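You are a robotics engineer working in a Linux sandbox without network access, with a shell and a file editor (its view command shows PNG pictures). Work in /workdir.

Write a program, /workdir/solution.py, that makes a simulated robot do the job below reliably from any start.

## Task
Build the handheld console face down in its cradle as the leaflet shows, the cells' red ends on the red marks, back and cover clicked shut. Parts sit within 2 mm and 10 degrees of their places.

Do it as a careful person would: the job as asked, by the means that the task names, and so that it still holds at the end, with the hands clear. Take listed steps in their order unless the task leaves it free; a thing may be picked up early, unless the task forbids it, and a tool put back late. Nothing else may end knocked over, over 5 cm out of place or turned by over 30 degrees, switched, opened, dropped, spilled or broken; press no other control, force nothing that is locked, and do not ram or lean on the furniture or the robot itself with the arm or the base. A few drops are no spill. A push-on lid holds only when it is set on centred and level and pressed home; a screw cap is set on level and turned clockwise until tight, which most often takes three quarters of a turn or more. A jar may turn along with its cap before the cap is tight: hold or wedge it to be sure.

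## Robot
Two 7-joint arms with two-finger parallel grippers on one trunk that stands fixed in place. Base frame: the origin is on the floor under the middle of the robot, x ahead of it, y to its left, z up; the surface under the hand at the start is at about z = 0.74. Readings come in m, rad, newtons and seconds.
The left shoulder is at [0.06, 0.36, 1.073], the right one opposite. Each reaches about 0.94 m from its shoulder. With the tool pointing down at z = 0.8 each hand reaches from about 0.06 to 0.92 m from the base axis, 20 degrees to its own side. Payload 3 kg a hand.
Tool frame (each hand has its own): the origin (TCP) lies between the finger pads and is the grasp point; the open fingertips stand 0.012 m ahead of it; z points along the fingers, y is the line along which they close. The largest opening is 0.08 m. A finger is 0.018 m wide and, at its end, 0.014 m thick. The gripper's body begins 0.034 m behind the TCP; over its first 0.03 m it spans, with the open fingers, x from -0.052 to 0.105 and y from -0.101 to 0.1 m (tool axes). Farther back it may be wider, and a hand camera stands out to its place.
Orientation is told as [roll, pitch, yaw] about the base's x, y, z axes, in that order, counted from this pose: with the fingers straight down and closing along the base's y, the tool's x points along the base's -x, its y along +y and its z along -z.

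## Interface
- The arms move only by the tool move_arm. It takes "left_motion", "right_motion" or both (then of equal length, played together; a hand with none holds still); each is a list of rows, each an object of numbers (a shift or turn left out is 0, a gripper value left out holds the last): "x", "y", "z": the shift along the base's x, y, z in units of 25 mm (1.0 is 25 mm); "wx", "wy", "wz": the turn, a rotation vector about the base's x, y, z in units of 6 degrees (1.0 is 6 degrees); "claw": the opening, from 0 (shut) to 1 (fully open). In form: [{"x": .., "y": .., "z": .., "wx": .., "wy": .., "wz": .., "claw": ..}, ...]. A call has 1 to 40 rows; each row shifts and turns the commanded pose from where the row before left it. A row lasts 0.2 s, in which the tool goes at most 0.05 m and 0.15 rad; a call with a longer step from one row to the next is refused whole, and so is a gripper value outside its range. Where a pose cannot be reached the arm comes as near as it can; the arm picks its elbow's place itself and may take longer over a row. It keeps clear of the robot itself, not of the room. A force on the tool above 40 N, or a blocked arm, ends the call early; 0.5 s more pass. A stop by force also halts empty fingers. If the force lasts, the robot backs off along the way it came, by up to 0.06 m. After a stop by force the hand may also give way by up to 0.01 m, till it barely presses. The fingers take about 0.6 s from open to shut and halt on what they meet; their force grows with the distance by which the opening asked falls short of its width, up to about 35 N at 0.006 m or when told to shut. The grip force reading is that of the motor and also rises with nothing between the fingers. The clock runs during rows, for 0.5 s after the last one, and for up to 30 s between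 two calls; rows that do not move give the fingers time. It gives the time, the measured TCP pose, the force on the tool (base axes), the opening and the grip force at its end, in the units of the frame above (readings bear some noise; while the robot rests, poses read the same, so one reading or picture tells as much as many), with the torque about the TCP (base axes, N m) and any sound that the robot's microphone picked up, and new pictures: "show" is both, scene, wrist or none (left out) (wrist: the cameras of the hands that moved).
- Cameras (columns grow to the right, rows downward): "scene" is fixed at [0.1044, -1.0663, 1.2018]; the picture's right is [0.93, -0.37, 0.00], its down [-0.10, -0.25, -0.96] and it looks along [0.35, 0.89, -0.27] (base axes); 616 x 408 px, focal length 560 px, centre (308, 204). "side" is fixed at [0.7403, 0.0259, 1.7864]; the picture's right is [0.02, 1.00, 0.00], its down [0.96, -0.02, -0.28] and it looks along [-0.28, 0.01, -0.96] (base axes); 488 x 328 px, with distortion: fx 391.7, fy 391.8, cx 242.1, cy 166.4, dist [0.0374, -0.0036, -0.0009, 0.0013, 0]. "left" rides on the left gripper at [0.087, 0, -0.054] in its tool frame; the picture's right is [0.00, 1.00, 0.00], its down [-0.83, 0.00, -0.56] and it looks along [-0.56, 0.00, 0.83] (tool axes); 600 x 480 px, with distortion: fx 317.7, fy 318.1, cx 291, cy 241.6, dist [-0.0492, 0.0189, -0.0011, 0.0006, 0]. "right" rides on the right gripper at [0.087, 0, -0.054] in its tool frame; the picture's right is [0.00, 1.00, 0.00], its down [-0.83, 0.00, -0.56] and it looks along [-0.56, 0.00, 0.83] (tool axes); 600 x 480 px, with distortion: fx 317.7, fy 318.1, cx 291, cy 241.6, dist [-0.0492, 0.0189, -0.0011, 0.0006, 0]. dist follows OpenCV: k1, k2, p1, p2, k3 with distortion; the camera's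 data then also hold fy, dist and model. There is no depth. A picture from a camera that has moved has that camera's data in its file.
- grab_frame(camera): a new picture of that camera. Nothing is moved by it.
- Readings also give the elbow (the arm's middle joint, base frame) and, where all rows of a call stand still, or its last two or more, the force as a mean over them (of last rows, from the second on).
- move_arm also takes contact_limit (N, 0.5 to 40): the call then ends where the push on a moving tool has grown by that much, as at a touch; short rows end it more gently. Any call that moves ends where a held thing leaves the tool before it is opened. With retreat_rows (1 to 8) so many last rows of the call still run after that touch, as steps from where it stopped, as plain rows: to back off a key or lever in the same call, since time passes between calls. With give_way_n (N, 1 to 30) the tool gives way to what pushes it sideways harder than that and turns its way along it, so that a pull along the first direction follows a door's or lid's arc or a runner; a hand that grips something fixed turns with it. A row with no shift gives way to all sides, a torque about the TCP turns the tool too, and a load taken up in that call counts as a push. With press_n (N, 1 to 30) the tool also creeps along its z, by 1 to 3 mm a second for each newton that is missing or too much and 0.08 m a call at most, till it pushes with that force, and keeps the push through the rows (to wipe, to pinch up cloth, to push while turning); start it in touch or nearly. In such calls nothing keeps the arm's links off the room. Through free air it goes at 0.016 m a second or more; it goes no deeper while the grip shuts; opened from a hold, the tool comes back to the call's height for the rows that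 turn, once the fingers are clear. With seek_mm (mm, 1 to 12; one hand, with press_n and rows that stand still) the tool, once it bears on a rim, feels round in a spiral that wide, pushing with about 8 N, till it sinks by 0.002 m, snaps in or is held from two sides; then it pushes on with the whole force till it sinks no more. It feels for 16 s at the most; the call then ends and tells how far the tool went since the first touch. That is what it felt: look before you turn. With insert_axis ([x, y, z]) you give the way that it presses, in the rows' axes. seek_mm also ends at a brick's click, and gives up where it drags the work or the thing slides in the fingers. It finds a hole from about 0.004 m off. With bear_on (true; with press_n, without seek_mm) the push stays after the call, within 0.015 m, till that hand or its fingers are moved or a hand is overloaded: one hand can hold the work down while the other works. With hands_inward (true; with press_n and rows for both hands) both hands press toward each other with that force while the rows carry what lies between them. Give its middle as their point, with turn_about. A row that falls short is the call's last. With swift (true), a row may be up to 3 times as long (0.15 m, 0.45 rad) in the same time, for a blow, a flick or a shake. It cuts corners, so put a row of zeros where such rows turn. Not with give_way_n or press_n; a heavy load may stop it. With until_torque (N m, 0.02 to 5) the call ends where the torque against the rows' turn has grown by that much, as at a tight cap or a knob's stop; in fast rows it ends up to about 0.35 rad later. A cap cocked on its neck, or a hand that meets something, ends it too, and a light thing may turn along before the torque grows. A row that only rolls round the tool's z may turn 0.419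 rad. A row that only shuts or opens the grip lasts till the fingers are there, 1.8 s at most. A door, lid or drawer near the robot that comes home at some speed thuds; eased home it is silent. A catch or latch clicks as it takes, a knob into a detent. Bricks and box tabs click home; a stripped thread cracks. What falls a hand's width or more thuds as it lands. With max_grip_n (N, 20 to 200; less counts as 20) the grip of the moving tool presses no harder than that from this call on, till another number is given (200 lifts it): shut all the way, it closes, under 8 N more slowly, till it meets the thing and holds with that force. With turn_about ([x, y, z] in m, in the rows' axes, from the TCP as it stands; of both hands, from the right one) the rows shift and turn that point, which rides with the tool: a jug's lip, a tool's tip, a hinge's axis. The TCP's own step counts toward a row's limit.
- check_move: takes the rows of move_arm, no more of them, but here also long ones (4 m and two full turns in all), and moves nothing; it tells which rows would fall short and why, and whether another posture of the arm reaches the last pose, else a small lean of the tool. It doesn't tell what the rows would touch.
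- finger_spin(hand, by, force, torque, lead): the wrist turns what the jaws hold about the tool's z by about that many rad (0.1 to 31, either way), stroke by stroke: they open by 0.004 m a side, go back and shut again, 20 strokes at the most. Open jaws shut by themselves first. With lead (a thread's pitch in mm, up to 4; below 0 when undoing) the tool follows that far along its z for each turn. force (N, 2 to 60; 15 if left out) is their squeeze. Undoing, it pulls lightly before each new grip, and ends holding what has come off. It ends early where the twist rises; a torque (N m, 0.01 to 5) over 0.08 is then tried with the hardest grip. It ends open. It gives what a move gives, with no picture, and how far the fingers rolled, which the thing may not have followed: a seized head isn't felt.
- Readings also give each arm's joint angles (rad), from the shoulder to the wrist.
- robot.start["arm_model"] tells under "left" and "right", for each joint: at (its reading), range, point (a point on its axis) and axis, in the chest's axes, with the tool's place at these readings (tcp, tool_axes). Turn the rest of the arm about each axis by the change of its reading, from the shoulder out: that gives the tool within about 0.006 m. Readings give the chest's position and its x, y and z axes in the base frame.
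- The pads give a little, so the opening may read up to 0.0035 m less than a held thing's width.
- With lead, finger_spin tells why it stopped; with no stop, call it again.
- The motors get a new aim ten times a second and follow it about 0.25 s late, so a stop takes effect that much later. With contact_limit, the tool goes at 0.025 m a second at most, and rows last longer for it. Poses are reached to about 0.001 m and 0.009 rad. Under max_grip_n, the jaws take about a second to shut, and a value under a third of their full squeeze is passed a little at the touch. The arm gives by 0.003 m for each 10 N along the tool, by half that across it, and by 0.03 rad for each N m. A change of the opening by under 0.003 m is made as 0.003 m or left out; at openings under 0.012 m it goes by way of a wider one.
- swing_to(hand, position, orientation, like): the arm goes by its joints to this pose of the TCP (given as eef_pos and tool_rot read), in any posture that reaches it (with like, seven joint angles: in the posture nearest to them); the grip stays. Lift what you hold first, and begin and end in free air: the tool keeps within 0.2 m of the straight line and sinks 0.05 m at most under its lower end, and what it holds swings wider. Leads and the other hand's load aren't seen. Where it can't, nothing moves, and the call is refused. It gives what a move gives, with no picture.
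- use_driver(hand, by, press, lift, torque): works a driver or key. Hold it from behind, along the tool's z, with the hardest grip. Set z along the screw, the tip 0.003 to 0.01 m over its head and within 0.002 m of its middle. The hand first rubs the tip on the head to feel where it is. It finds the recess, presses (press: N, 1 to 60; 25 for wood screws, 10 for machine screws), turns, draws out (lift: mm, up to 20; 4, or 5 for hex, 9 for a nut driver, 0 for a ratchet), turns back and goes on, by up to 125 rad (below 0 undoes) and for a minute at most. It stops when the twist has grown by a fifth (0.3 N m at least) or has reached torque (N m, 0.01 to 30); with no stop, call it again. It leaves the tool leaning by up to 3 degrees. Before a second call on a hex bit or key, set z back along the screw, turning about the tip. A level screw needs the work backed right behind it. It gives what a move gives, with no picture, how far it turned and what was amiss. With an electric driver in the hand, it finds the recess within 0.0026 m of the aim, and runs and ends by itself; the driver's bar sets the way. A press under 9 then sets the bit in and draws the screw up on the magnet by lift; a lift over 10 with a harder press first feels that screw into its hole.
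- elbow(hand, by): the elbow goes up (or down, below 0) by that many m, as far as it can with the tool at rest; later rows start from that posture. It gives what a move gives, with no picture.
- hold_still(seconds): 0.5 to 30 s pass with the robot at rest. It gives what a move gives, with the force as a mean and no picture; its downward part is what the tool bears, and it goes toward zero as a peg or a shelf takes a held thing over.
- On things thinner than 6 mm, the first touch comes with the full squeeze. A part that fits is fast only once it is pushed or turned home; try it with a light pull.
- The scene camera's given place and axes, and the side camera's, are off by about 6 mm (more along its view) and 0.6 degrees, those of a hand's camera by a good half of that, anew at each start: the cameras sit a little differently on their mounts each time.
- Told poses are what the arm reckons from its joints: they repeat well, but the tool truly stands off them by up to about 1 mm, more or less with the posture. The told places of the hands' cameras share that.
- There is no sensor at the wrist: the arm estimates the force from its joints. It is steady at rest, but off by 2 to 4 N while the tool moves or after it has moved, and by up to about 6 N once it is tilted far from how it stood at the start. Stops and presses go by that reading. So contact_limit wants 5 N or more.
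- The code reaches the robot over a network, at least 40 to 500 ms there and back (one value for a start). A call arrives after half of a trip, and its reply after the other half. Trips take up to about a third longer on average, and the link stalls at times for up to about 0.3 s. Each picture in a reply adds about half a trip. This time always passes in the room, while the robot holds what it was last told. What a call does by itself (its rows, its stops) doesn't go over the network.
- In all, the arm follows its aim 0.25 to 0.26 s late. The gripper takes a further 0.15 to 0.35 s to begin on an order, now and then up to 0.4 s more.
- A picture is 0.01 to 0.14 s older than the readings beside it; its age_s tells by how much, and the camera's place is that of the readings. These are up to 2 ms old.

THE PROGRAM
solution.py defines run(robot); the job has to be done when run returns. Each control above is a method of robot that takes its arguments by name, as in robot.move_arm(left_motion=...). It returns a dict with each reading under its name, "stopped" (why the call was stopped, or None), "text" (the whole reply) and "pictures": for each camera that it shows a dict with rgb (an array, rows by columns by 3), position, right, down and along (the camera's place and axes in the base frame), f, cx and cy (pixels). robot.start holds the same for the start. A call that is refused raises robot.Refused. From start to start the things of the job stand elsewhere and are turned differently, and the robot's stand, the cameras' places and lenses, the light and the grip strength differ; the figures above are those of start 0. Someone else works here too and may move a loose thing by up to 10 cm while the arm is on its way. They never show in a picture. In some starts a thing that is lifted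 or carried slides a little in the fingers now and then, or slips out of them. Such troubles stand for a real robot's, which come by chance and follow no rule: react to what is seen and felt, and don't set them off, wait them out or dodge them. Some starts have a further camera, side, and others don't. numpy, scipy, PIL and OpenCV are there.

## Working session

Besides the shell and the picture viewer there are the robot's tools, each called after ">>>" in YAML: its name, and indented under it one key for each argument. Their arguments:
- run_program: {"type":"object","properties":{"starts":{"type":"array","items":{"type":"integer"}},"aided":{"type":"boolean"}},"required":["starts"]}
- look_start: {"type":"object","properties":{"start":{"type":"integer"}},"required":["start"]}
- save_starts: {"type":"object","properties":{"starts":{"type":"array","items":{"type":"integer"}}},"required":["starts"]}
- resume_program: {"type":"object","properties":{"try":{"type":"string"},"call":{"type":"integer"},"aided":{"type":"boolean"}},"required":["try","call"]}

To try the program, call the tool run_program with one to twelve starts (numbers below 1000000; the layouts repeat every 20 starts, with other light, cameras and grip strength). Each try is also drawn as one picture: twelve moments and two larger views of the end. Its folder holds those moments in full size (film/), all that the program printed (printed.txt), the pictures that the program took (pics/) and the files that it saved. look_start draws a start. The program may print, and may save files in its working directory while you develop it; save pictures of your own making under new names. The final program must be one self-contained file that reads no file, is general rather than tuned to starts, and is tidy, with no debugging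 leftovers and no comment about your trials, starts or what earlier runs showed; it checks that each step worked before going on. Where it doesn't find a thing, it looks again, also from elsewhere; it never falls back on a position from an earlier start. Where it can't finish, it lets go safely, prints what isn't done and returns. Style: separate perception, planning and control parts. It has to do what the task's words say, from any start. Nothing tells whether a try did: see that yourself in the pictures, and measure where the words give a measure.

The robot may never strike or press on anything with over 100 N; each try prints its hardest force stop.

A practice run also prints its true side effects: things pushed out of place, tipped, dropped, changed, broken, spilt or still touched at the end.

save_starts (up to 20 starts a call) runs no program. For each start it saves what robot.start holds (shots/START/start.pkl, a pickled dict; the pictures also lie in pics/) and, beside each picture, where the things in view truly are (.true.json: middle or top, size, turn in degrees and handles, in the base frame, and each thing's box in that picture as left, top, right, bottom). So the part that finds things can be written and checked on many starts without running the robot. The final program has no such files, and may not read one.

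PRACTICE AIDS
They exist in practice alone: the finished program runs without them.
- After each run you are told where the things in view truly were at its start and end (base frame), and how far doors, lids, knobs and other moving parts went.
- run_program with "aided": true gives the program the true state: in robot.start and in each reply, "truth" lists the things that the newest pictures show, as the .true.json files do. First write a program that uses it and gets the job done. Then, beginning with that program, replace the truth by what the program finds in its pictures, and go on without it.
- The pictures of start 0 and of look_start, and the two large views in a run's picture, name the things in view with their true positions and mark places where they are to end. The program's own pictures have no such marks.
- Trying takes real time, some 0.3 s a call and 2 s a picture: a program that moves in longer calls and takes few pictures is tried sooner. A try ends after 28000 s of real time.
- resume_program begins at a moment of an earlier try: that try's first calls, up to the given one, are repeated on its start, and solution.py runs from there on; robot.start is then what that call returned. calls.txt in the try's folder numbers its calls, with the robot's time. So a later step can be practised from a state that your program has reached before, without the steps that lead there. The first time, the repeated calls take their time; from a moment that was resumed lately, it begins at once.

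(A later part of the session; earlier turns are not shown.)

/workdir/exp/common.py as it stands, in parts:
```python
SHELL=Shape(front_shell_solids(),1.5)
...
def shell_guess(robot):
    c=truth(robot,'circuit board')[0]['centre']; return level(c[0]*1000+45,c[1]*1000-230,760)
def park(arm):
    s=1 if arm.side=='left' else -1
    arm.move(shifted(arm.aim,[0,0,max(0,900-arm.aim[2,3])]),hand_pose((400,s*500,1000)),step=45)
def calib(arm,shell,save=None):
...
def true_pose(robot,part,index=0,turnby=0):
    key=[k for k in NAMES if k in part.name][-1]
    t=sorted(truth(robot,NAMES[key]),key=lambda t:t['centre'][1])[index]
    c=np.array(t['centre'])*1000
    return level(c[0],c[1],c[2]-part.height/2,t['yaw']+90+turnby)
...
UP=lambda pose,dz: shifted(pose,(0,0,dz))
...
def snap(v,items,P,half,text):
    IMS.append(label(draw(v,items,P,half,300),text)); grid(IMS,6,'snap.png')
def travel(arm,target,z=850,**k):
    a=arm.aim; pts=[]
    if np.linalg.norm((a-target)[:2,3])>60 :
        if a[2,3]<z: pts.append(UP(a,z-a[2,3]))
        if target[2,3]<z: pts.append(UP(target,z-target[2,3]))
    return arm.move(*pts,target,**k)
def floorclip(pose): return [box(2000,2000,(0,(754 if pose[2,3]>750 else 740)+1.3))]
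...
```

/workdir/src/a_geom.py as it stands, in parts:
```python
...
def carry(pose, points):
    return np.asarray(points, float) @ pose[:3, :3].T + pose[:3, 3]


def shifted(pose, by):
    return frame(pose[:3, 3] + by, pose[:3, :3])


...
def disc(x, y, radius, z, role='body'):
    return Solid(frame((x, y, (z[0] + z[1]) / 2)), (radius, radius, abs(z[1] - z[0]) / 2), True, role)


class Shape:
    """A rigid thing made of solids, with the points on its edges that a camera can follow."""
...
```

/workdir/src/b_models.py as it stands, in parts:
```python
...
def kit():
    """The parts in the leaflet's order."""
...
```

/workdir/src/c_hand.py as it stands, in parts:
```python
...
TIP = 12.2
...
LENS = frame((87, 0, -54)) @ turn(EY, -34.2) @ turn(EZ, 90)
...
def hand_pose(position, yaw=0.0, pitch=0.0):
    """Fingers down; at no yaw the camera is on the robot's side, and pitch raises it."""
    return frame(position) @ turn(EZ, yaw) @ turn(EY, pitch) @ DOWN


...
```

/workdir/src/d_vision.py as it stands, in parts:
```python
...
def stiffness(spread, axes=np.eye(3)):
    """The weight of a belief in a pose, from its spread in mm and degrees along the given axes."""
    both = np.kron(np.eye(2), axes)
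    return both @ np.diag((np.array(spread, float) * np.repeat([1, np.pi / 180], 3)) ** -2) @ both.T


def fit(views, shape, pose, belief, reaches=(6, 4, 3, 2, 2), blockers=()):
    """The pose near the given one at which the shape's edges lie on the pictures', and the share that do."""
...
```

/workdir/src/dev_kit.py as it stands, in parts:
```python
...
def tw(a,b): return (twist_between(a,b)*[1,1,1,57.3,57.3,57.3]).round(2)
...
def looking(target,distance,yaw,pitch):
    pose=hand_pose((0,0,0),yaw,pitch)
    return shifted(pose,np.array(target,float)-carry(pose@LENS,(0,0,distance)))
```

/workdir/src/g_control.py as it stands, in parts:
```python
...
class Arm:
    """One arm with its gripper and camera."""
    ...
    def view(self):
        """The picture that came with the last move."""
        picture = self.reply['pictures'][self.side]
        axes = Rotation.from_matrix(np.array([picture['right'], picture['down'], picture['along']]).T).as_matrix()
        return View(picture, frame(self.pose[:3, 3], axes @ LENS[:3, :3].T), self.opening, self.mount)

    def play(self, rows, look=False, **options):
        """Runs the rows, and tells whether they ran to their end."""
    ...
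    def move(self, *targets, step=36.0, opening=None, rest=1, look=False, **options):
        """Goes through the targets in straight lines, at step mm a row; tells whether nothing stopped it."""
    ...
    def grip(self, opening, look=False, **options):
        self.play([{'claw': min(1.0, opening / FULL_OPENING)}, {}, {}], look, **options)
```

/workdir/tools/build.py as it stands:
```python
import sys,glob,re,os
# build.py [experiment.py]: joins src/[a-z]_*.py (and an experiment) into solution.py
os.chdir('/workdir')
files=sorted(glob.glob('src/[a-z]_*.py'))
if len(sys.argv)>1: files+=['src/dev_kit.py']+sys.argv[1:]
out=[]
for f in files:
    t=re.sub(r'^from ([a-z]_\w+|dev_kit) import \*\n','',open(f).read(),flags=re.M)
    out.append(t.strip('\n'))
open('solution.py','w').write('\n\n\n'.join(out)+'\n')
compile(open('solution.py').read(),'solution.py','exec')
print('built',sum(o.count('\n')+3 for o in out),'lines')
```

```bash
cd /workdir && cut -c1-170 runs/008_start5/printed.txt | head -60
```

```text
right shell [-0.33 -0.38  0.11 -0.1   0.02 -0.24] mount [ 0.01 -0.29  0.91 -0.04 -0.07  0.27]
   with fingers: shell [-0.33 -0.39  0.17 -0.1   0.04 -0.26] mount [-0.   -0.29  0.84 -0.04 -0.06  0.28]
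blue key grasp yaw -1 at seat -45 tilt 0 drop 0.7
   found [-0.23 -0.34  0.05 -0.03 -0.04  0.  ] share 0.39
   settle 3 [-0.17 -0.06 -0.05  0.    0.   -0.26]
   gripped t 37.9 [500.5  -3.4 774. ] F [0.6 0.3 2. ] w 11.80 37.1  
   in grip [ 1.19 -0.07  0.    0.05  0.    0.  ] share 0.28
   held at [-1.46  0.03  9.95]
   hover: slid [-0.02 -0.06  0.    0.   -0.04 -0.4 ] 0.30 shell [-0.19 -0.15  0.23 -0.04 -0.01 -0.01] 0.43 off seat [ 1.05 -1.63 13.23  0.22 -0.14  0.  ]
   settle 4 [ 0.26  0.14  0.23  0.26 -0.02 -0.09]
   down t 50.7 [-0.04  0.24  0.03] F [ 0.9 -0.8  2.2] w 11.80 37.9  
   down: slid [ 0.09 -0.02  0.   -0.01 -0.04  0.11] 0.24 shell [-0.71  0.46  0.26 -0.02 -0.02  0.11] 0.28 off seat [ 0.67 -0.36  0.68  0.21 -0.2   0.  ]
   settle 4 [ 0.27 -0.59  0.08 -0.1  -0.06 -0.16]
   let go t 58.6 [-0.63  0.91  0.28] F [-0.9 -0.6  0.9] w 16.80 0.5  
   SEATED [-1.47 -0.1   0.02 -2.16 -0.76 -0.  ] 0.65
red key grasp yaw -1 at seat 90 tilt 7 drop 7.4
   found [-0.23 -0.11  0.29 -0.   -0.08  0.  ] share 0.57
   settle 4 [0.22 0.18 0.   0.12 0.41 0.1 ]
   gripped t 81.2 [ 422.5 -167.9  774.2] F [ 1.6 -0.1  1. ] w 11.50 38.0  
   in grip [ 1.6  -0.09  0.    0.05 -0.03  0.  ] share 0.33
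   held at [-1.71 -0.26 10.17]
   hover: slid [0.04 0.03 0.   0.07 0.03 0.44] 0.36 shell [-0.06  0.14  0.19  0.01 -0.   -0.05] 0.10 off seat [-0.42  2.05 14.01  0.63  0.14 -0.  ]
   settle 4 [-0.33  0.    0.41 -0.19  0.21 -0.06]
   down t 96.1 [-0.03  0.4  -0.09] F [ 0.7 -0.3 -0.3] w 11.50 37.2  
   down: slid [-0.03  0.02  0.    0.07  0.02  0.06] 0.27 shell [-0.08 -0.12  0.12  0.    0.01 -0.03] 0.08 off seat [-0.03  0.73  7.39  0.69  0.18 -0.  ]
   settle 4 [ 0.58 -0.02 -0.11 -0.19  0.15 -0.02]
   let go t 104.0 [-0.62  0.58 -0.01] F [ 0.7 -2.2  0.1] w 16.60 0.1  
   SEATED [ 0.86  0.43 -0.45 -0.96 -6.26  0.02] 0.14
cross key grasp yaw 10 at seat -53 tilt 0 drop 8.2
   found [-0.05 -0.38 -0.09  0.   -0.09  0.67] share 0.49
   settle 4 [-0.05 -0.22  0.39  0.02 -0.11 -0.17]
   gripped t 127.2 [403.9 -97.3 773.9] F [ 0.7 -2.3 -0.4] w 26.40 37.8  
   in grip [ 1.11  0.15  0.    0.01 -0.04  2.09] share 0.10
   held at [-1.16 -0.09  9.99]
   hover: slid [ 0.42 -0.23 -0.   -0.04  0.12  1.13] 0.17 shell [-0.05 -0.04  0.17 -0.    0.01  0.24] 0.16 off seat [-0.15 -0.53 13.74  0.05  0.03  1.15]
   settle 4 [ 0.14  0.06  0.44 -0.17  0.06  0.16]
   down t 140.7 [0.14 0.06 5.44] F [-0.5 -3.4  2.4] w 26.40 38.0 stopped in row 4 (right hand): the force on the tool changed by as much as was asked; the commanded pose 
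   down: slid [ 0.11 -0.09  0.   -0.09  0.03  0.88] 0.19 shell [ 0.02  0.03  0.17  0.01 -0.    0.3 ] 0.15 off seat [ 0.05 -0.21 13.66 -0.36 -0.03  1.  ]
   let go t 142.5 [ 0.01 -0.13  5.56] F [-0.4 -2.2  2.2] w 31.20 0.0  
   SEATED [ 1.7  -0.38 -0.86 -3.6  -2.53 -0.01] 0.77
shoulder ways [np.float64(0.38), np.float64(0.34)]
left shoulder key grasp yaw 178 at seat 90 tilt 0 drop 0.0
   found [ 0.4  -0.16  0.96  0.02 -0.08 -0.42] share 0.37
   settle 4 [-0.4  -1.74  0.24  0.11 -0.12 -0.08]
   gripped t 173.8 [507.9 113.1 773.6] F [ 0.7 -2.   0.1] w 7.70 37.5  
   in grip [-0.46 -0.78  0.    0.01 -0.    0.34] share 0.04
   held at [-0.01 -0.95  8.64]
   hover: slid [ 0.07 -0.26 -0.   -0.   -0.02 -0.1 ] 0.09 shell [-0.    0.02  0.31  0.04 -0.   -0.06] 0.11 off seat [-0.54 -2.04 13.92 -0.08 -0.06  0.31]
SHORT 5.634475438356534 0.2828807787407241 : [-1.8, -1.5, 6.9]
right_wrist_torque: [-0.08, -0.13, 0.18]
right_gripper_width: 0.0077
right_gripper_force: 38.1
right_joint angles: [0.419, 0.84, 0.236, 1.58, -0.262, 0.752, -0.794]
right_elbow: [0.3159, -0.2252, 1.2241]
right joints allow a turn about the tool's z of: [3.491, -3.142]
chest position: [-0.0003, 0.0001, 1.073]
chest axes: [[1.0, 0.0, 0.0002], [0.0, 1.0, 0.0], [-0.0002, 0.0, 1.0]]
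   settle 4 [ 0.86 -0.72  2.92  0.1  -0.14 -0.43]
   down t 187.9 [ 0.46 -0.62  8.12] F [-0.5 -1.3  0.7] w 7.70 37.9 stopped in row 4 (right hand): the force on the tool changed by as much as was asked; the commanded pos
   down: slid [-0.11  0.94  0.   -0.   -0.01 -1.04] 0.14 shell [-0.17  0.11  0.01 -0.02  0.   -0.01] 0.10 off seat [ 0.6   0.16  8.47 -0.06 -0.18 -1.49]
```

View /workdir/runs/008_start5/snap.png

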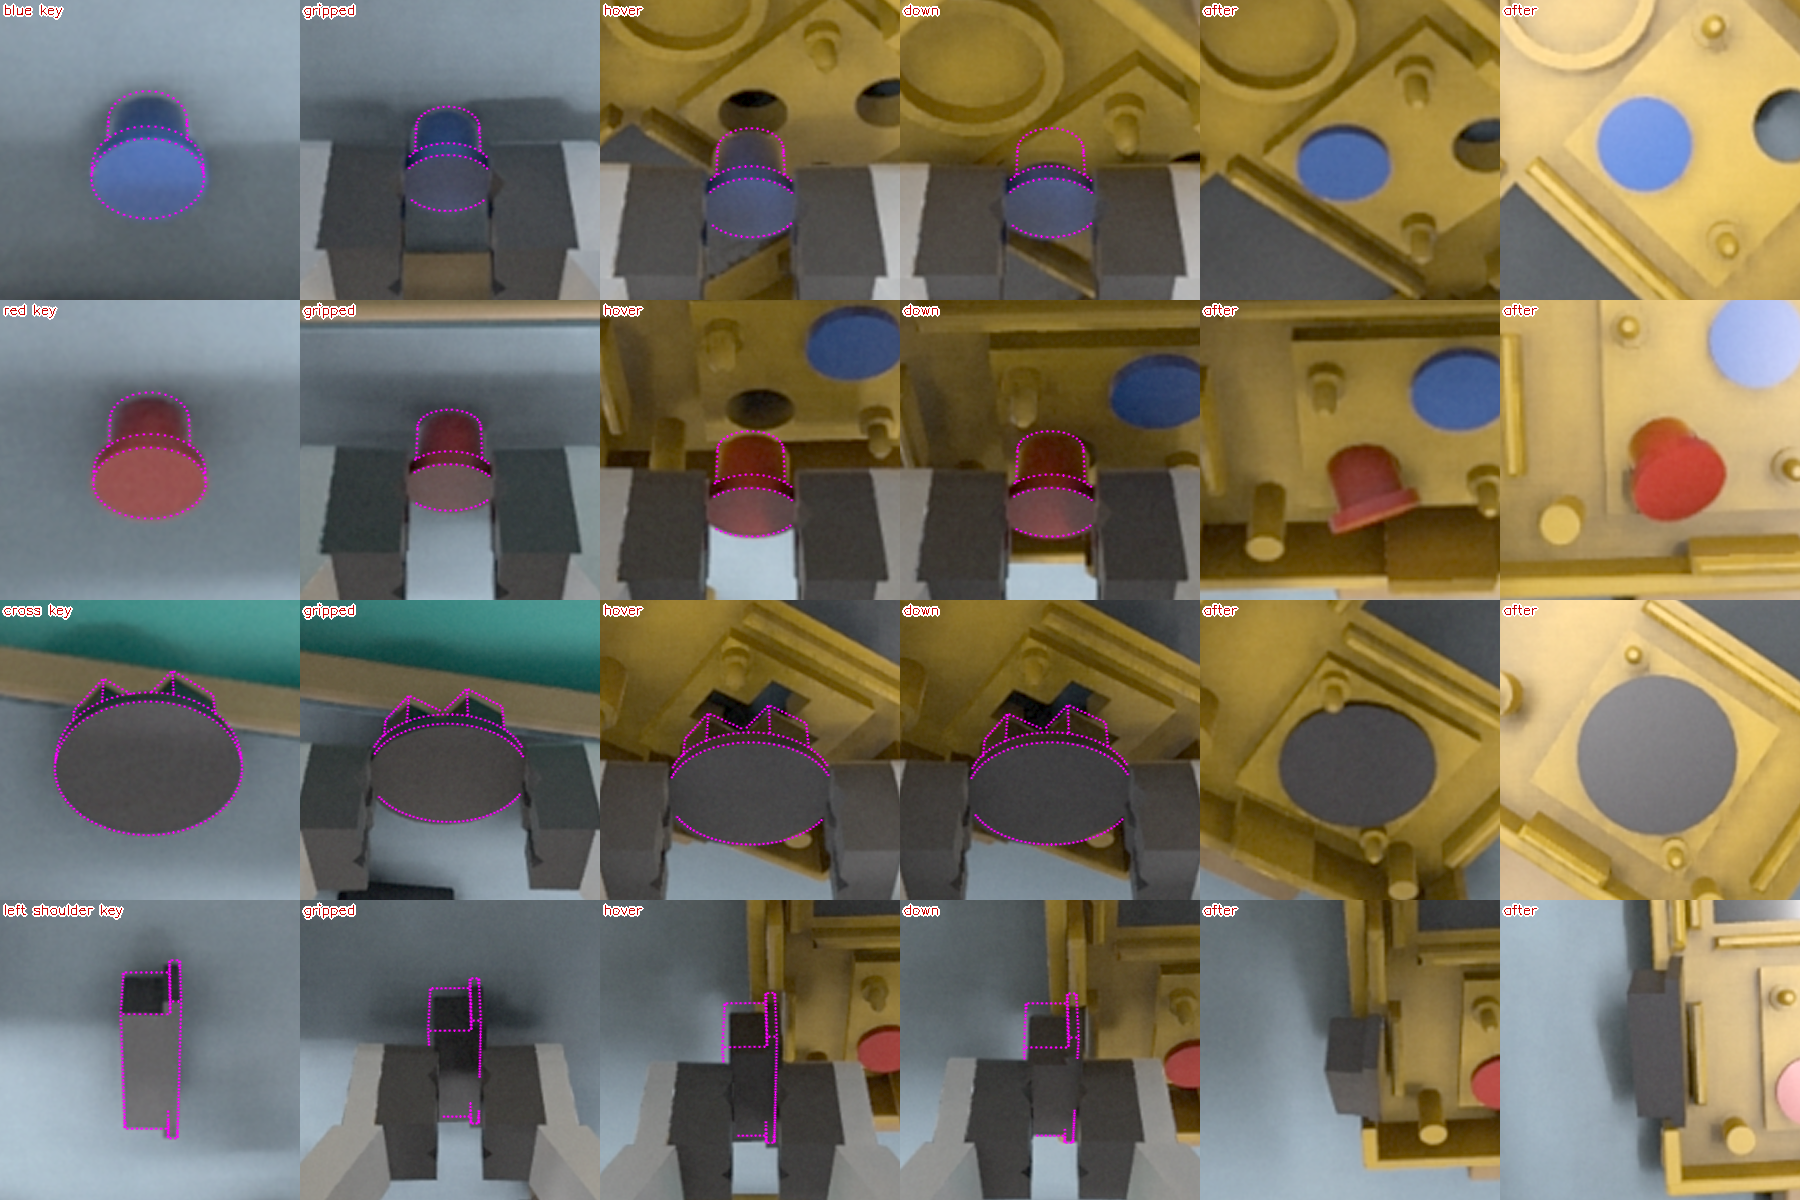

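```bash
cd /workdir && cat > exp/e3.py <<'E'
def run(robot):
    L,R=Arm(robot,'left'),Arm(robot,'right')
    g=shell_guess(robot); park(L); V=[]
    def raw(rows,tag,T,look=True):
        R.play([dict(zip(('x','y','z','wx','wy','wz'),np.r_[np.array(r[:3])/25,np.array(list(r[3:])+[0]*(6-len(r)))/6].tolist())) if not isinstance(r,dict) else r for r in rows],look)
        cam=''
        if look:
            v=R.view(); S,sh=fit([v],SHELL,g,stiffness((3,3,3,.1,.1,.3)),(6,4,3,2,2,2)); V.append(S); cam=tw(V[0],S)[:3]
            told=1000*np.array(R.reply['pictures']['right']['position'])-(v.hand@LENS)[:3,3]
            cam='shell %s told %s'%(cam,told)
        print('%-10s'%tag,tw(T,R.pose),cam)
    T=hand_pose(carry(g,(0,0,45)),90)
    R.move(UP(T,40),T,opening=60)
    raw([{}],'still',T); raw([{}]*3,'still',T)
    raw([{'claw':0.2},{},{}],'claw',T); raw([{'claw':0.27},{},{}],'claw',T); raw([{'claw':0.8},{},{}],'claw',T)
    for name,d in (('+x',(3,0,0)),('-x',(-3,0,0)),('+y',(0,3,0)),('-y',(0,-3,0)),('+z',(0,0,3)),('-z',(0,0,-3)),('+x',(3,0,0)),('-x',(-3,0,0)),('+y',(0,3,0)),('-y',(0,-3,0))):
        raw([d,-np.array(d),{}],'from '+name,T); raw([{}],'  still',T,False)
    for i in range(8):
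        T=shifted(T,(0.25,0,0)); raw([(0.25,0,2),(0,0,-2),{}],'x+.25 up2',T,False)
    for i in range(8):
        T=shifted(T,(0,0.25,0)); raw([(0,0.25,2),(0,0,-2),{}],'y+.25 up2',T,False)
    for i in range(8):
        T=shifted(T,(-0.25,0,0)); raw([(-0.25,0,0,0,0,1),(0,0,0,0,0,-1),{}],'x-.25 yaw',T,False)
    for i in range(8):
        T=shifted(T,(0,-0.25,0)); raw([(0,-0.25,0),{}],'y-.25',T,False)
E
python3 tools/build.py exp/common.py exp/e3.py
```

```text
built 819 lines
```

>>> run_program:
  starts: [5]
  aided: true

```text
start 5: the program ran to its end; ended at 75 s after 59 calls; force stops 0; side effects: none; picture: runs/009_start5/film.png
truly, at the start (base frame, m): cross key middle [0.404, -0.097, 0.759], turned -27.0 degrees; round key middle [0.424, -0.168, 0.759], turned -1.0 degrees; round key middle [0.501, -0.003, 0.759], turned 59.0 degrees; start key strip middle [0.467, -0.389, 0.745], turned 116.0 degrees; shoulder key middle [0.508, 0.115, 0.759], turned -2.0 degrees; shoulder key middle [0.467, -0.097, 0.759], turned 93.0 degrees; rubber pad middle [0.572, -0.189, 0.764], turned -90.0 degrees; rubber pad middle [0.572, -0.289, 0.764], turned -90.0 degrees; screen module middle [0.657, -0.199, 0.764], turned -90.0 degrees; loudspeaker middle [0.69, -0.111, 0.758], turned -167.0 degrees; circuit board middle [0.542, 0.221, 0.767], turned -90.0 degrees; back shell middle [0.647, 0.221, 0.765], turned -90.0 degrees; penlight cell middle [0.446, 0.166, 0.766], turned -90.0 degrees; penlight cell middle [0.446, 0.076, 0.766], turned -90.0 degrees; cell cover middle [0.42, 0.348, 0.761], turned -29.0 degrees; front shell middle [0.587, -0.009, 0.77], turned -90.0 degrees
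truly, at the end (base frame, m): cross key middle [0.404, -0.097, 0.759], turned -27.0 degrees; round key middle [0.424, -0.168, 0.759], turned -1.0 degrees; round key middle [0.501, -0.003, 0.759], turned 59.0 degrees; start key strip middle [0.467, -0.389, 0.745], turned 116.0 degrees; shoulder key middle [0.508, 0.115, 0.759], turned -2.0 degrees; shoulder key middle [0.467, -0.097, 0.759], turned 93.0 degrees; rubber pad middle [0.572, -0.189, 0.764], turned -90.0 degrees; rubber pad middle [0.572, -0.289, 0.764], turned -90.0 degrees; screen module middle [0.657, -0.199, 0.764], turned -90.0 degrees; loudspeaker middle [0.69, -0.111, 0.758], turned -167.0 degrees; circuit board middle [0.542, 0.221, 0.767], turned -90.0 degrees; back shell middle [0.647, 0.221, 0.765], turned -90.0 degrees; penlight cell middle [0.446, 0.166, 0.766], turned -90.0 degrees; penlight cell middle [0.446, 0.076, 0.766], turned -90.0 degrees; cell cover middle [0.42, 0.348, 0.761], turned -29.0 degrees; front shell middle [0.587, -0.009, 0.77], turned -90.0 degrees
  0.3  -0.4   0.11  0.    0.13] 
from +z    [-0.6   0.4  -0.7   0.11 -0.11  0.13] shell [ 0.06 -0.   -0.05] told [ 0.24 -0.69 -0.99]
  still    [-0.6   0.4  -0.8   0.11  0.    0.13] 
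from -z    [-0.6   0.2  -0.9   0.11  0.    0.13] shell [ 0.04  0.   -0.07] told [ 0.23 -0.7  -0.99]
  still    [-0.6   0.2  -0.9   0.11  0.    0.13] 
from +x    [-0.4   0.2  -0.8   0.11 -0.11  0.13] shell [ 0.04 -0.04 -0.02] told [ 0.23 -0.7  -0.99]
  still    [-0.3   0.2  -0.7   0.11  0.    0.13] 
from -x    [-0.4   0.3  -0.7   0.11  0.    0.13] shell [ 0.01 -0.01  0.04] told [ 0.23 -0.7  -1.  ]
  still    [-0.4   0.3  -0.6   0.11  0.    0.13] 
from +y    [-0.5   0.5  -0.6   0.11  0.    0.13] shell [0.03 0.02 0.  ] told [ 0.23 -0.69 -0.99]
  still    [-0.5   0.5  -0.5   0.11  0.    0.13] 
from -y    [-0.3   0.3  -0.6   0.11  0.    0.13] shell [ 0.02 -0.01  0.04] told [ 0.24 -0.7  -1.01]
  still    [-0.3   0.3  -0.6   0.11  0.    0.13] 
x+.25 up2  [-0.55  0.4  -0.5   0.11  0.    0.13] 
x+.25 up2  [-0.9   0.4  -0.4   0.11  0.    0.13] 
x+.25 up2  [-0.65  0.3  -0.4   0.11  0.    0.13] 
x+.25 up2  [-0.9   0.4  -0.3   0.11  0.    0.13] 
x+.25 up2  [-0.25  0.1  -0.6   0.11 -0.11  0.13] 
x+.25 up2  [-0.5   0.1  -0.5   0.11  0.    0.13] 
x+.25 up2  [-0.75  0.2  -0.5   0.11  0.    0.13] 
x+.25 up2  [-1.    0.2  -0.4   0.11  0.    0.13] 
y+.25 up2  [-0.8   0.45 -1.    0.11 -0.11  0.13] 
y+.25 up2  [-1.    0.2  -0.5   0.11  0.    0.13] 
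y+.25 up2  [-0.9   0.05 -0.2   0.11  0.    0.13] 
y+.25 up2  [-0.9  -0.1  -0.1   0.11 -0.11  0.13] 
y+.25 up2  [-0.5   0.05 -0.2   0.11 -0.11  0.13] 
y+.25 up2  [-0.5  -0.1  -0.3   0.11 -0.11  0.13] 
y+.25 up2  [-0.6  -0.55 -1.1   0.11 -0.11  0.13] 
y+.25 up2  [-0.6  -0.5  -0.4   0.11 -0.11  0.13] 
x-.25 yaw  [-0.35 -0.4  -0.8   0.11 -0.11 -0.1 ] 
x-.25 yaw  [-0.4  -0.3  -0.9   0.11 -0.11  0.01] 
x-.25 yaw  [-0.25 -0.2  -0.9   0.11 -0.11  0.01] 
x-.25 yaw  [-0.2  -0.1  -0.6   0.11 -0.11  0.01] 
x-.25 yaw  [-0.05 -0.1  -0.6   0.11 -0.11  0.01] 
x-.25 yaw  [ 0.    0.1  -0.6   0.11 -0.11  0.07] 
x-.25 yaw  [ 0.15  0.1  -0.6   0.11 -0.11  0.07] 
x-.25 yaw  [-0.2  0.3 -0.6  0.   0.  -0.1] 
y-.25      [-0.3   0.45 -0.7   0.    0.   -0.1 ] 
y-.25      [-0.8 -0.2 -0.7  0.   0.  -0.1] 
y-.25      [-0.8   0.05 -0.7   0.    0.   -0.1 ] 
y-.25      [-0.8  0.3 -0.7  0.   0.  -0.1] 
y-.25      [-0.8   0.55 -0.7   0.    0.   -0.1 ] 
y-.25      [-0.7  0.8 -0.7  0.   0.  -0.1] 
y-.25      [-0.4   0.35 -0.8   0.11 -0.11 -0.1 ] 
y-.25      [-0.4  0.6 -0.9  0.   0.  -0.1]
```

```bash
cd /workdir && cut -c1-170 runs/009_start5/printed.txt | head -32
```

```text
still      [-0.8   0.5  -0.6   0.11 -0.11  0.13] shell [0. 0. 0.] told [ 0.23 -0.69 -0.99]
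still      [-0.8   0.5  -0.6   0.11  0.    0.13] shell [ 0.01 -0.    0.01] told [ 0.23 -0.69 -0.99]
claw       [-0.8   0.5  -0.6   0.11 -0.11  0.13] shell [ 0.   -0.01  0.06] told [ 0.23 -0.69 -0.99]
claw       [-0.8   0.5  -0.6   0.11  0.    0.13] shell [ 0.   -0.01  0.05] told [ 0.23 -0.69 -0.99]
claw       [-0.8   0.5  -0.6   0.11  0.    0.13] shell [ 0.05  0.05 -0.12] told [ 0.23 -0.69 -0.99]
from +x    [-0.5   0.5  -0.5   0.11 -0.11  0.13] shell [ 0.02  0.02 -0.01] told [ 0.23 -0.7  -0.99]
  still    [-0.4   0.4  -0.5   0.11  0.    0.13] 
from -x    [-0.5   0.2  -0.5   0.11  0.    0.13] shell [ 0.04 -0.02  0.02] told [ 0.13 -0.7  -1.  ]
  still    [-0.5   0.3  -0.5   0.11  0.    0.13] 
from +y    [-0.6   0.4  -0.4   0.11  0.    0.13] shell [ 0.06 -0.06  0.08] told [ 0.13 -0.69 -0.99]
  still    [-0.6   0.5  -0.4   0.11  0.    0.13] 
from -y    [-0.6   0.3  -0.4   0.11  0.    0.13] shell [ 0.03  0.01 -0.02] told [ 0.24 -0.7  -1.01]
  still    [-0.6   0.3  -0.4   0.11  0.    0.13] 
from +z    [-0.6   0.4  -0.7   0.11 -0.11  0.13] shell [ 0.06 -0.   -0.05] told [ 0.24 -0.69 -0.99]
  still    [-0.6   0.4  -0.8   0.11  0.    0.13] 
from -z    [-0.6   0.2  -0.9   0.11  0.    0.13] shell [ 0.04  0.   -0.07] told [ 0.23 -0.7  -0.99]
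  still    [-0.6   0.2  -0.9   0.11  0.    0.13] 
from +x    [-0.4   0.2  -0.8   0.11 -0.11  0.13] shell [ 0.04 -0.04 -0.02] told [ 0.23 -0.7  -0.99]
  still    [-0.3   0.2  -0.7   0.11  0.    0.13] 
from -x    [-0.4   0.3  -0.7   0.11  0.    0.13] shell [ 0.01 -0.01  0.04] told [ 0.23 -0.7  -1.  ]
  still    [-0.4   0.3  -0.6   0.11  0.    0.13] 
from +y    [-0.5   0.5  -0.6   0.11  0.    0.13] shell [0.03 0.02 0.  ] told [ 0.23 -0.69 -0.99]
  still    [-0.5   0.5  -0.5   0.11  0.    0.13] 
from -y    [-0.3   0.3  -0.6   0.11  0.    0.13] shell [ 0.02 -0.01  0.04] told [ 0.24 -0.7  -1.01]
  still    [-0.3   0.3  -0.6   0.11  0.    0.13] 
x+.25 up2  [-0.55  0.4  -0.5   0.11  0.    0.13] 
x+.25 up2  [-0.9   0.4  -0.4   0.11  0.    0.13] 
x+.25 up2  [-0.65  0.3  -0.4   0.11  0.    0.13] 
x+.25 up2  [-0.9   0.4  -0.3   0.11  0.    0.13] 
x+.25 up2  [-0.25  0.1  -0.6   0.11 -0.11  0.13] 
x+.25 up2  [-0.5   0.1  -0.5   0.11  0.    0.13] 
x+.25 up2  [-0.75  0.2  -0.5   0.11  0.    0.13] 
```

```bash
cd /workdir && cat > exp/e4.py <<'E'
def run(robot):
    L,R=Arm(robot,'left'),Arm(robot,'right')
    g=shell_guess(robot); park(L)
    S=calib(R,g); K=kit(); part=K[0]; pose=true_pose(robot,part,1); c=carry(pose,(0,0,5)); V=[]
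    travel(R,looking(c,130,0,34),opening=80,look=True); V.append(R.view())
    R.move(hand_pose(c+[0,0,35]),look=True); V.append(R.view())
    R.move(looking(c,130,80,0),look=True); V.append(R.view())
    pose,share=fit(V,part.shape,pose,stiffness((5,5,3,.3,.3,.01)),(8,6,4,3,2,2),floorclip(pose)); print(pose[:3,3],share)
    top=Shape([disc(0,0,6.5,(8,10))],0.6); log=[]
    def see(tag):
        v=R.view(); log.append((tag,v.rgb,v.hand,v.opening,R.mount))
        p,sh=fit([v],top,pose,stiffness((3,3,.01,.01,.01,.01)),(8,6,4,3,2,2))
        print('  %-8s'%tag,'hand',tw(T,R.pose)[:3],'part',tw(pose,p)[:3],'%.2f'%sh,'w %.1f'%R.opening,'F',R.force.round(1))
        snap(v,[(top,p)],c,14,tag); return p
    for depth,force,dx in((2.2,200,0),(2.2,20,0),(5,20,0),(5,200,0),(1.5,20,0),(1.0,20,0),(2.2,20,2),(2.2,20,5)):
        print('depth',depth,'force',force,'dx',dx)
        T=hand_pose(carry(pose,(0,0,10-depth+TIP))+[dx,0,0])
        R.move(UP(T,10),opening=24,rest=3); R.move(T,step=4); R.move(UP(T,2),T,look=True); see('open')
        R.grip(0,look=True,max_grip_n=force); see('shut')
        R.move(UP(T,6),step=4); R.move(T,step=3,look=True); see('back')
        R.grip(24,look=True); pose=see('let go')
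    pickle.dump(log,open('log.pkl','wb'))
E
python3 tools/build.py exp/common.py exp/e4.py
```

```text
built 816 lines
```

>>> run_program:
  starts: [5]
  aided: true

```text
start 5: the program ran to its end; ended at 119 s after 66 calls; force stops 0; side effects: none; picture: runs/010_start5/film.png
truly, at the start (base frame, m): cross key middle [0.404, -0.097, 0.759], turned -27.0 degrees; round key middle [0.424, -0.168, 0.759], turned -1.0 degrees; round key middle [0.501, -0.003, 0.759], turned 59.0 degrees; start key strip middle [0.467, -0.389, 0.745], turned 116.0 degrees; shoulder key middle [0.508, 0.115, 0.759], turned -2.0 degrees; shoulder key middle [0.467, -0.097, 0.759], turned 93.0 degrees; rubber pad middle [0.572, -0.189, 0.764], turned -90.0 degrees; rubber pad middle [0.572, -0.289, 0.764], turned -90.0 degrees; screen module middle [0.657, -0.199, 0.764], turned -90.0 degrees; loudspeaker middle [0.69, -0.111, 0.758], turned -167.0 degrees; circuit board middle [0.542, 0.221, 0.767], turned -90.0 degrees; back shell middle [0.647, 0.221, 0.765], turned -90.0 degrees; penlight cell middle [0.446, 0.166, 0.766], turned -90.0 degrees; penlight cell middle [0.446, 0.076, 0.766], turned -90.0 degrees; cell cover middle [0.42, 0.348, 0.761], turned -29.0 degrees; front shell middle [0.587, -0.009, 0.77], turned -90.0 degrees
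truly, at the end (base frame, m): cross key middle [0.404, -0.097, 0.759], turned -27.0 degrees; round key middle [0.424, -0.168, 0.759], turned -1.0 degrees; round key middle [0.501, -0.005, 0.759], turned 57.0 degrees; start key strip middle [0.467, -0.389, 0.745], turned 116.0 degrees; shoulder key middle [0.508, 0.115, 0.759], turned -2.0 degrees; shoulder key middle [0.467, -0.097, 0.759], turned 93.0 degrees; rubber pad middle [0.572, -0.189, 0.764], turned -90.0 degrees; rubber pad middle [0.572, -0.289, 0.764], turned -90.0 degrees; screen module middle [0.657, -0.199, 0.764], turned -90.0 degrees; loudspeaker middle [0.69, -0.111, 0.758], turned -168.0 degrees; circuit board middle [0.542, 0.221, 0.767], turned -90.0 degrees; back shell middle [0.647, 0.221, 0.765], turned -90.0 degrees; penlight cell middle [0.446, 0.166, 0.766], turned -90.0 degrees; penlight cell middle [0.446, 0.076, 0.766], turned -90.0 degrees; cell cover middle [0.42, 0.348, 0.761], turned -29.0 degrees; handheld project board middle [0.557, -0.009, 0.754], turned -90.0 degrees
 w 12.0 F [ 0.8  0.  -0.3]
  back     hand [ 0.1  -0.2   0.06] part [ 0.85 -0.44  0.  ] 0.29 w 12.0 F [1.3 0.2 1.4]
  let go   hand [ 0.   -0.2  -0.04] part [-0.3  -0.57  0.  ] 0.33 w 24.0 F [1.1 0.4 1.6]
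depth 5 force 20 dx 0
  open     hand [ 0.2   0.07 -0.44] part [-0.2  0.2  0. ] 0.36 w 24.0 F [-1.4 -1.6 -0.4]
  shut     hand [ 0.2   0.07 -0.34] part [ 0.88 -0.18  0.  ] 0.30 w 12.0 F [-1.1 -1.2 -0.6]
  back     hand [0.4  0.07 0.36] part [-0.65 -0.22 -0.  ] 0.14 w 12.0 F [-0.3 -0.8 -2. ]
  let go   hand [0.   0.07 0.36] part [ 0.15 -0.21  0.  ] 0.31 w 24.0 F [-1.  -0.8 -2.6]
depth 5 force 200 dx 0
  open     hand [-0.35  0.18  0.56] part [-0.2   0.07  0.  ] 0.31 w 24.0 F [-2.1 -0.4  0.9]
  shut     hand [-0.35  0.18  0.66] part [ 1.68 -0.06  0.  ] 0.29 w 11.8 F [-2.  -0.2  0.7]
  back     hand [-0.55 -0.12 -0.14] part [ 0.43 -0.36  0.  ] 0.29 w 11.8 F [0.6 1.7 1.2]
  let go   hand [-0.25  0.48  0.36] part [0.16 0.68 0.  ] 0.38 w 23.8 F [0.3 1.5 1.9]
depth 1.5 force 20 dx 0
  open     hand [0.09 0.8  0.36] part [0.05 0.04 0.  ] 0.30 w 23.8 F [-0.1 -1.3  0.4]
  shut     hand [0.09 0.8  0.36] part [0.28 0.52 0.  ] 0.30 w 12.0 F [ 0.  -1.2  0.4]
  back     hand [-0.01 -0.3  -0.04] part [-0.27 -0.59  0.  ] 0.33 w 12.0 F [ 1.7 -0.9 -1. ]
  let go   hand [-0.01 -0.4  -0.04] part [-0.42 -0.69  0.  ] 0.31 w 24.0 F [ 1.6 -0.9 -0.9]
depth 1.0 force 20 dx 0
  open     hand [0.11 0.1  0.26] part [0.43 0.31 0.  ] 0.32 w 24.0 F [ 1.1 -0.7 -1.5]
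  shut     hand [0.11 0.1  0.26] part [ 1.57 -0.12  0.  ] 0.29 w 12.0 F [ 1.1 -0.8 -1.4]
  back     hand [ 0.01 -0.1  -0.44] part [ 0.62 -0.33  0.  ] 0.31 w 12.0 F [ 0.9 -0.3 -1.8]
  let go   hand [-0.09 -0.2  -0.34] part [ 0.14 -0.58  0.  ] 0.31 w 24.0 F [ 0.9 -0.3 -1.7]
depth 2.2 force 20 dx 2
  open     hand [-0.53  0.28  0.06] part [-0.12 -0.07  0.  ] 0.32 w 24.0 F [ 2.4 -0.2 -0.2]
  shut     hand [-0.53  0.08  0.06] part [ 0.9  -0.25  0.  ] 0.32 w 12.0 F [1.  0.5 0.6]
  back     hand [ 0.07 -0.12  0.26] part [0.59 0.41 0.  ] 0.08 w 12.0 F [0.5 0.  1.5]
  let go   hand [ 0.07 -0.22  0.26] part [ 0.75 -0.37  0.  ] 0.33 w 24.0 F [0.5 0.  1.5]
depth 2.2 force 20 dx 5
  open     hand [ 0.52 -0.15  0.46] part [ 0.04 -0.13  0.  ] 0.36 w 24.0 F [-1.1 -0.4  0.3]
  shut     hand [ 0.72  0.05 -0.24] part [-0.47 -0.08 -0.  ] 0.16 w 12.0 F [-0.6 -0.9  1.4]
  back     hand [ 0.22  0.25 -0.24] part [1.5  0.11 0.  ] 0.30 w 12.0 F [-1.3 -1.4  0. ]
  let go   hand [ 0.22  0.15 -0.44] part [-0.43 -0.1   0.  ] 0.33 w 24.0 F [-1.3 -1.4  0.1]
```

```bash
cd /workdir && cut -c1-170 runs/010_start5/printed.txt | head -24
```

```text
right shell [-0.63 -0.29 -0.21 -0.04  0.05 -0.31] mount [ 0.17 -0.27  1.43 -0.1  -0.08  0.38]
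   with fingers: shell [-0.66 -0.41 -0.22  0.01  0.06 -0.6 ] mount [ 0.34 -0.32  1.54 -0.24 -0.12  0.64]
[500.58  -3.3  753.63] 0.44284999520438717
depth 2.2 force 200 dx 0
  open     hand [ 0.33 -0.61  0.07] part [ 0.02 -0.2   0.  ] 0.32 w 24.2 F [ 0.4 -0.6  0.8]
  shut     hand [ 0.33 -0.61  0.07] part [0.48 0.07 0.  ] 0.07 w 11.8 F [ 0.5 -0.8  0.8]
  back     hand [ 0.73 -0.01  0.07] part [0.34 0.78 0.  ] 0.07 w 11.8 F [0.1 0.7 1.2]
  let go   hand [0.53 0.19 0.07] part [ 0.13 -0.11  0.  ] 0.35 w 23.8 F [0.5 0.8 0.7]
depth 2.2 force 20 dx 0
  open     hand [ 0.2  -0.2   0.06] part [-0.04 -0.12  0.  ] 0.33 w 23.8 F [ 0.8  0.1 -0.3]
  shut     hand [ 0.3  -0.3   0.06] part [ 1.05 -0.52  0.  ] 0.28 w 12.0 F [ 0.8  0.  -0.3]
  back     hand [ 0.1  -0.2   0.06] part [ 0.85 -0.44  0.  ] 0.29 w 12.0 F [1.3 0.2 1.4]
  let go   hand [ 0.   -0.2  -0.04] part [-0.3  -0.57  0.  ] 0.33 w 24.0 F [1.1 0.4 1.6]
depth 5 force 20 dx 0
  open     hand [ 0.2   0.07 -0.44] part [-0.2  0.2  0. ] 0.36 w 24.0 F [-1.4 -1.6 -0.4]
  shut     hand [ 0.2   0.07 -0.34] part [ 0.88 -0.18  0.  ] 0.30 w 12.0 F [-1.1 -1.2 -0.6]
  back     hand [0.4  0.07 0.36] part [-0.65 -0.22 -0.  ] 0.14 w 12.0 F [-0.3 -0.8 -2. ]
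  let go   hand [0.   0.07 0.36] part [ 0.15 -0.21  0.  ] 0.31 w 24.0 F [-1.  -0.8 -2.6]
depth 5 force 200 dx 0
  open     hand [-0.35  0.18  0.56] part [-0.2   0.07  0.  ] 0.31 w 24.0 F [-2.1 -0.4  0.9]
  shut     hand [-0.35  0.18  0.66] part [ 1.68 -0.06  0.  ] 0.29 w 11.8 F [-2.  -0.2  0.7]
  back     hand [-0.55 -0.12 -0.14] part [ 0.43 -0.36  0.  ] 0.29 w 11.8 F [0.6 1.7 1.2]
  let go   hand [-0.25  0.48  0.36] part [0.16 0.68 0.  ] 0.38 w 23.8 F [0.3 1.5 1.9]
depth 1.5 force 20 dx 0
```

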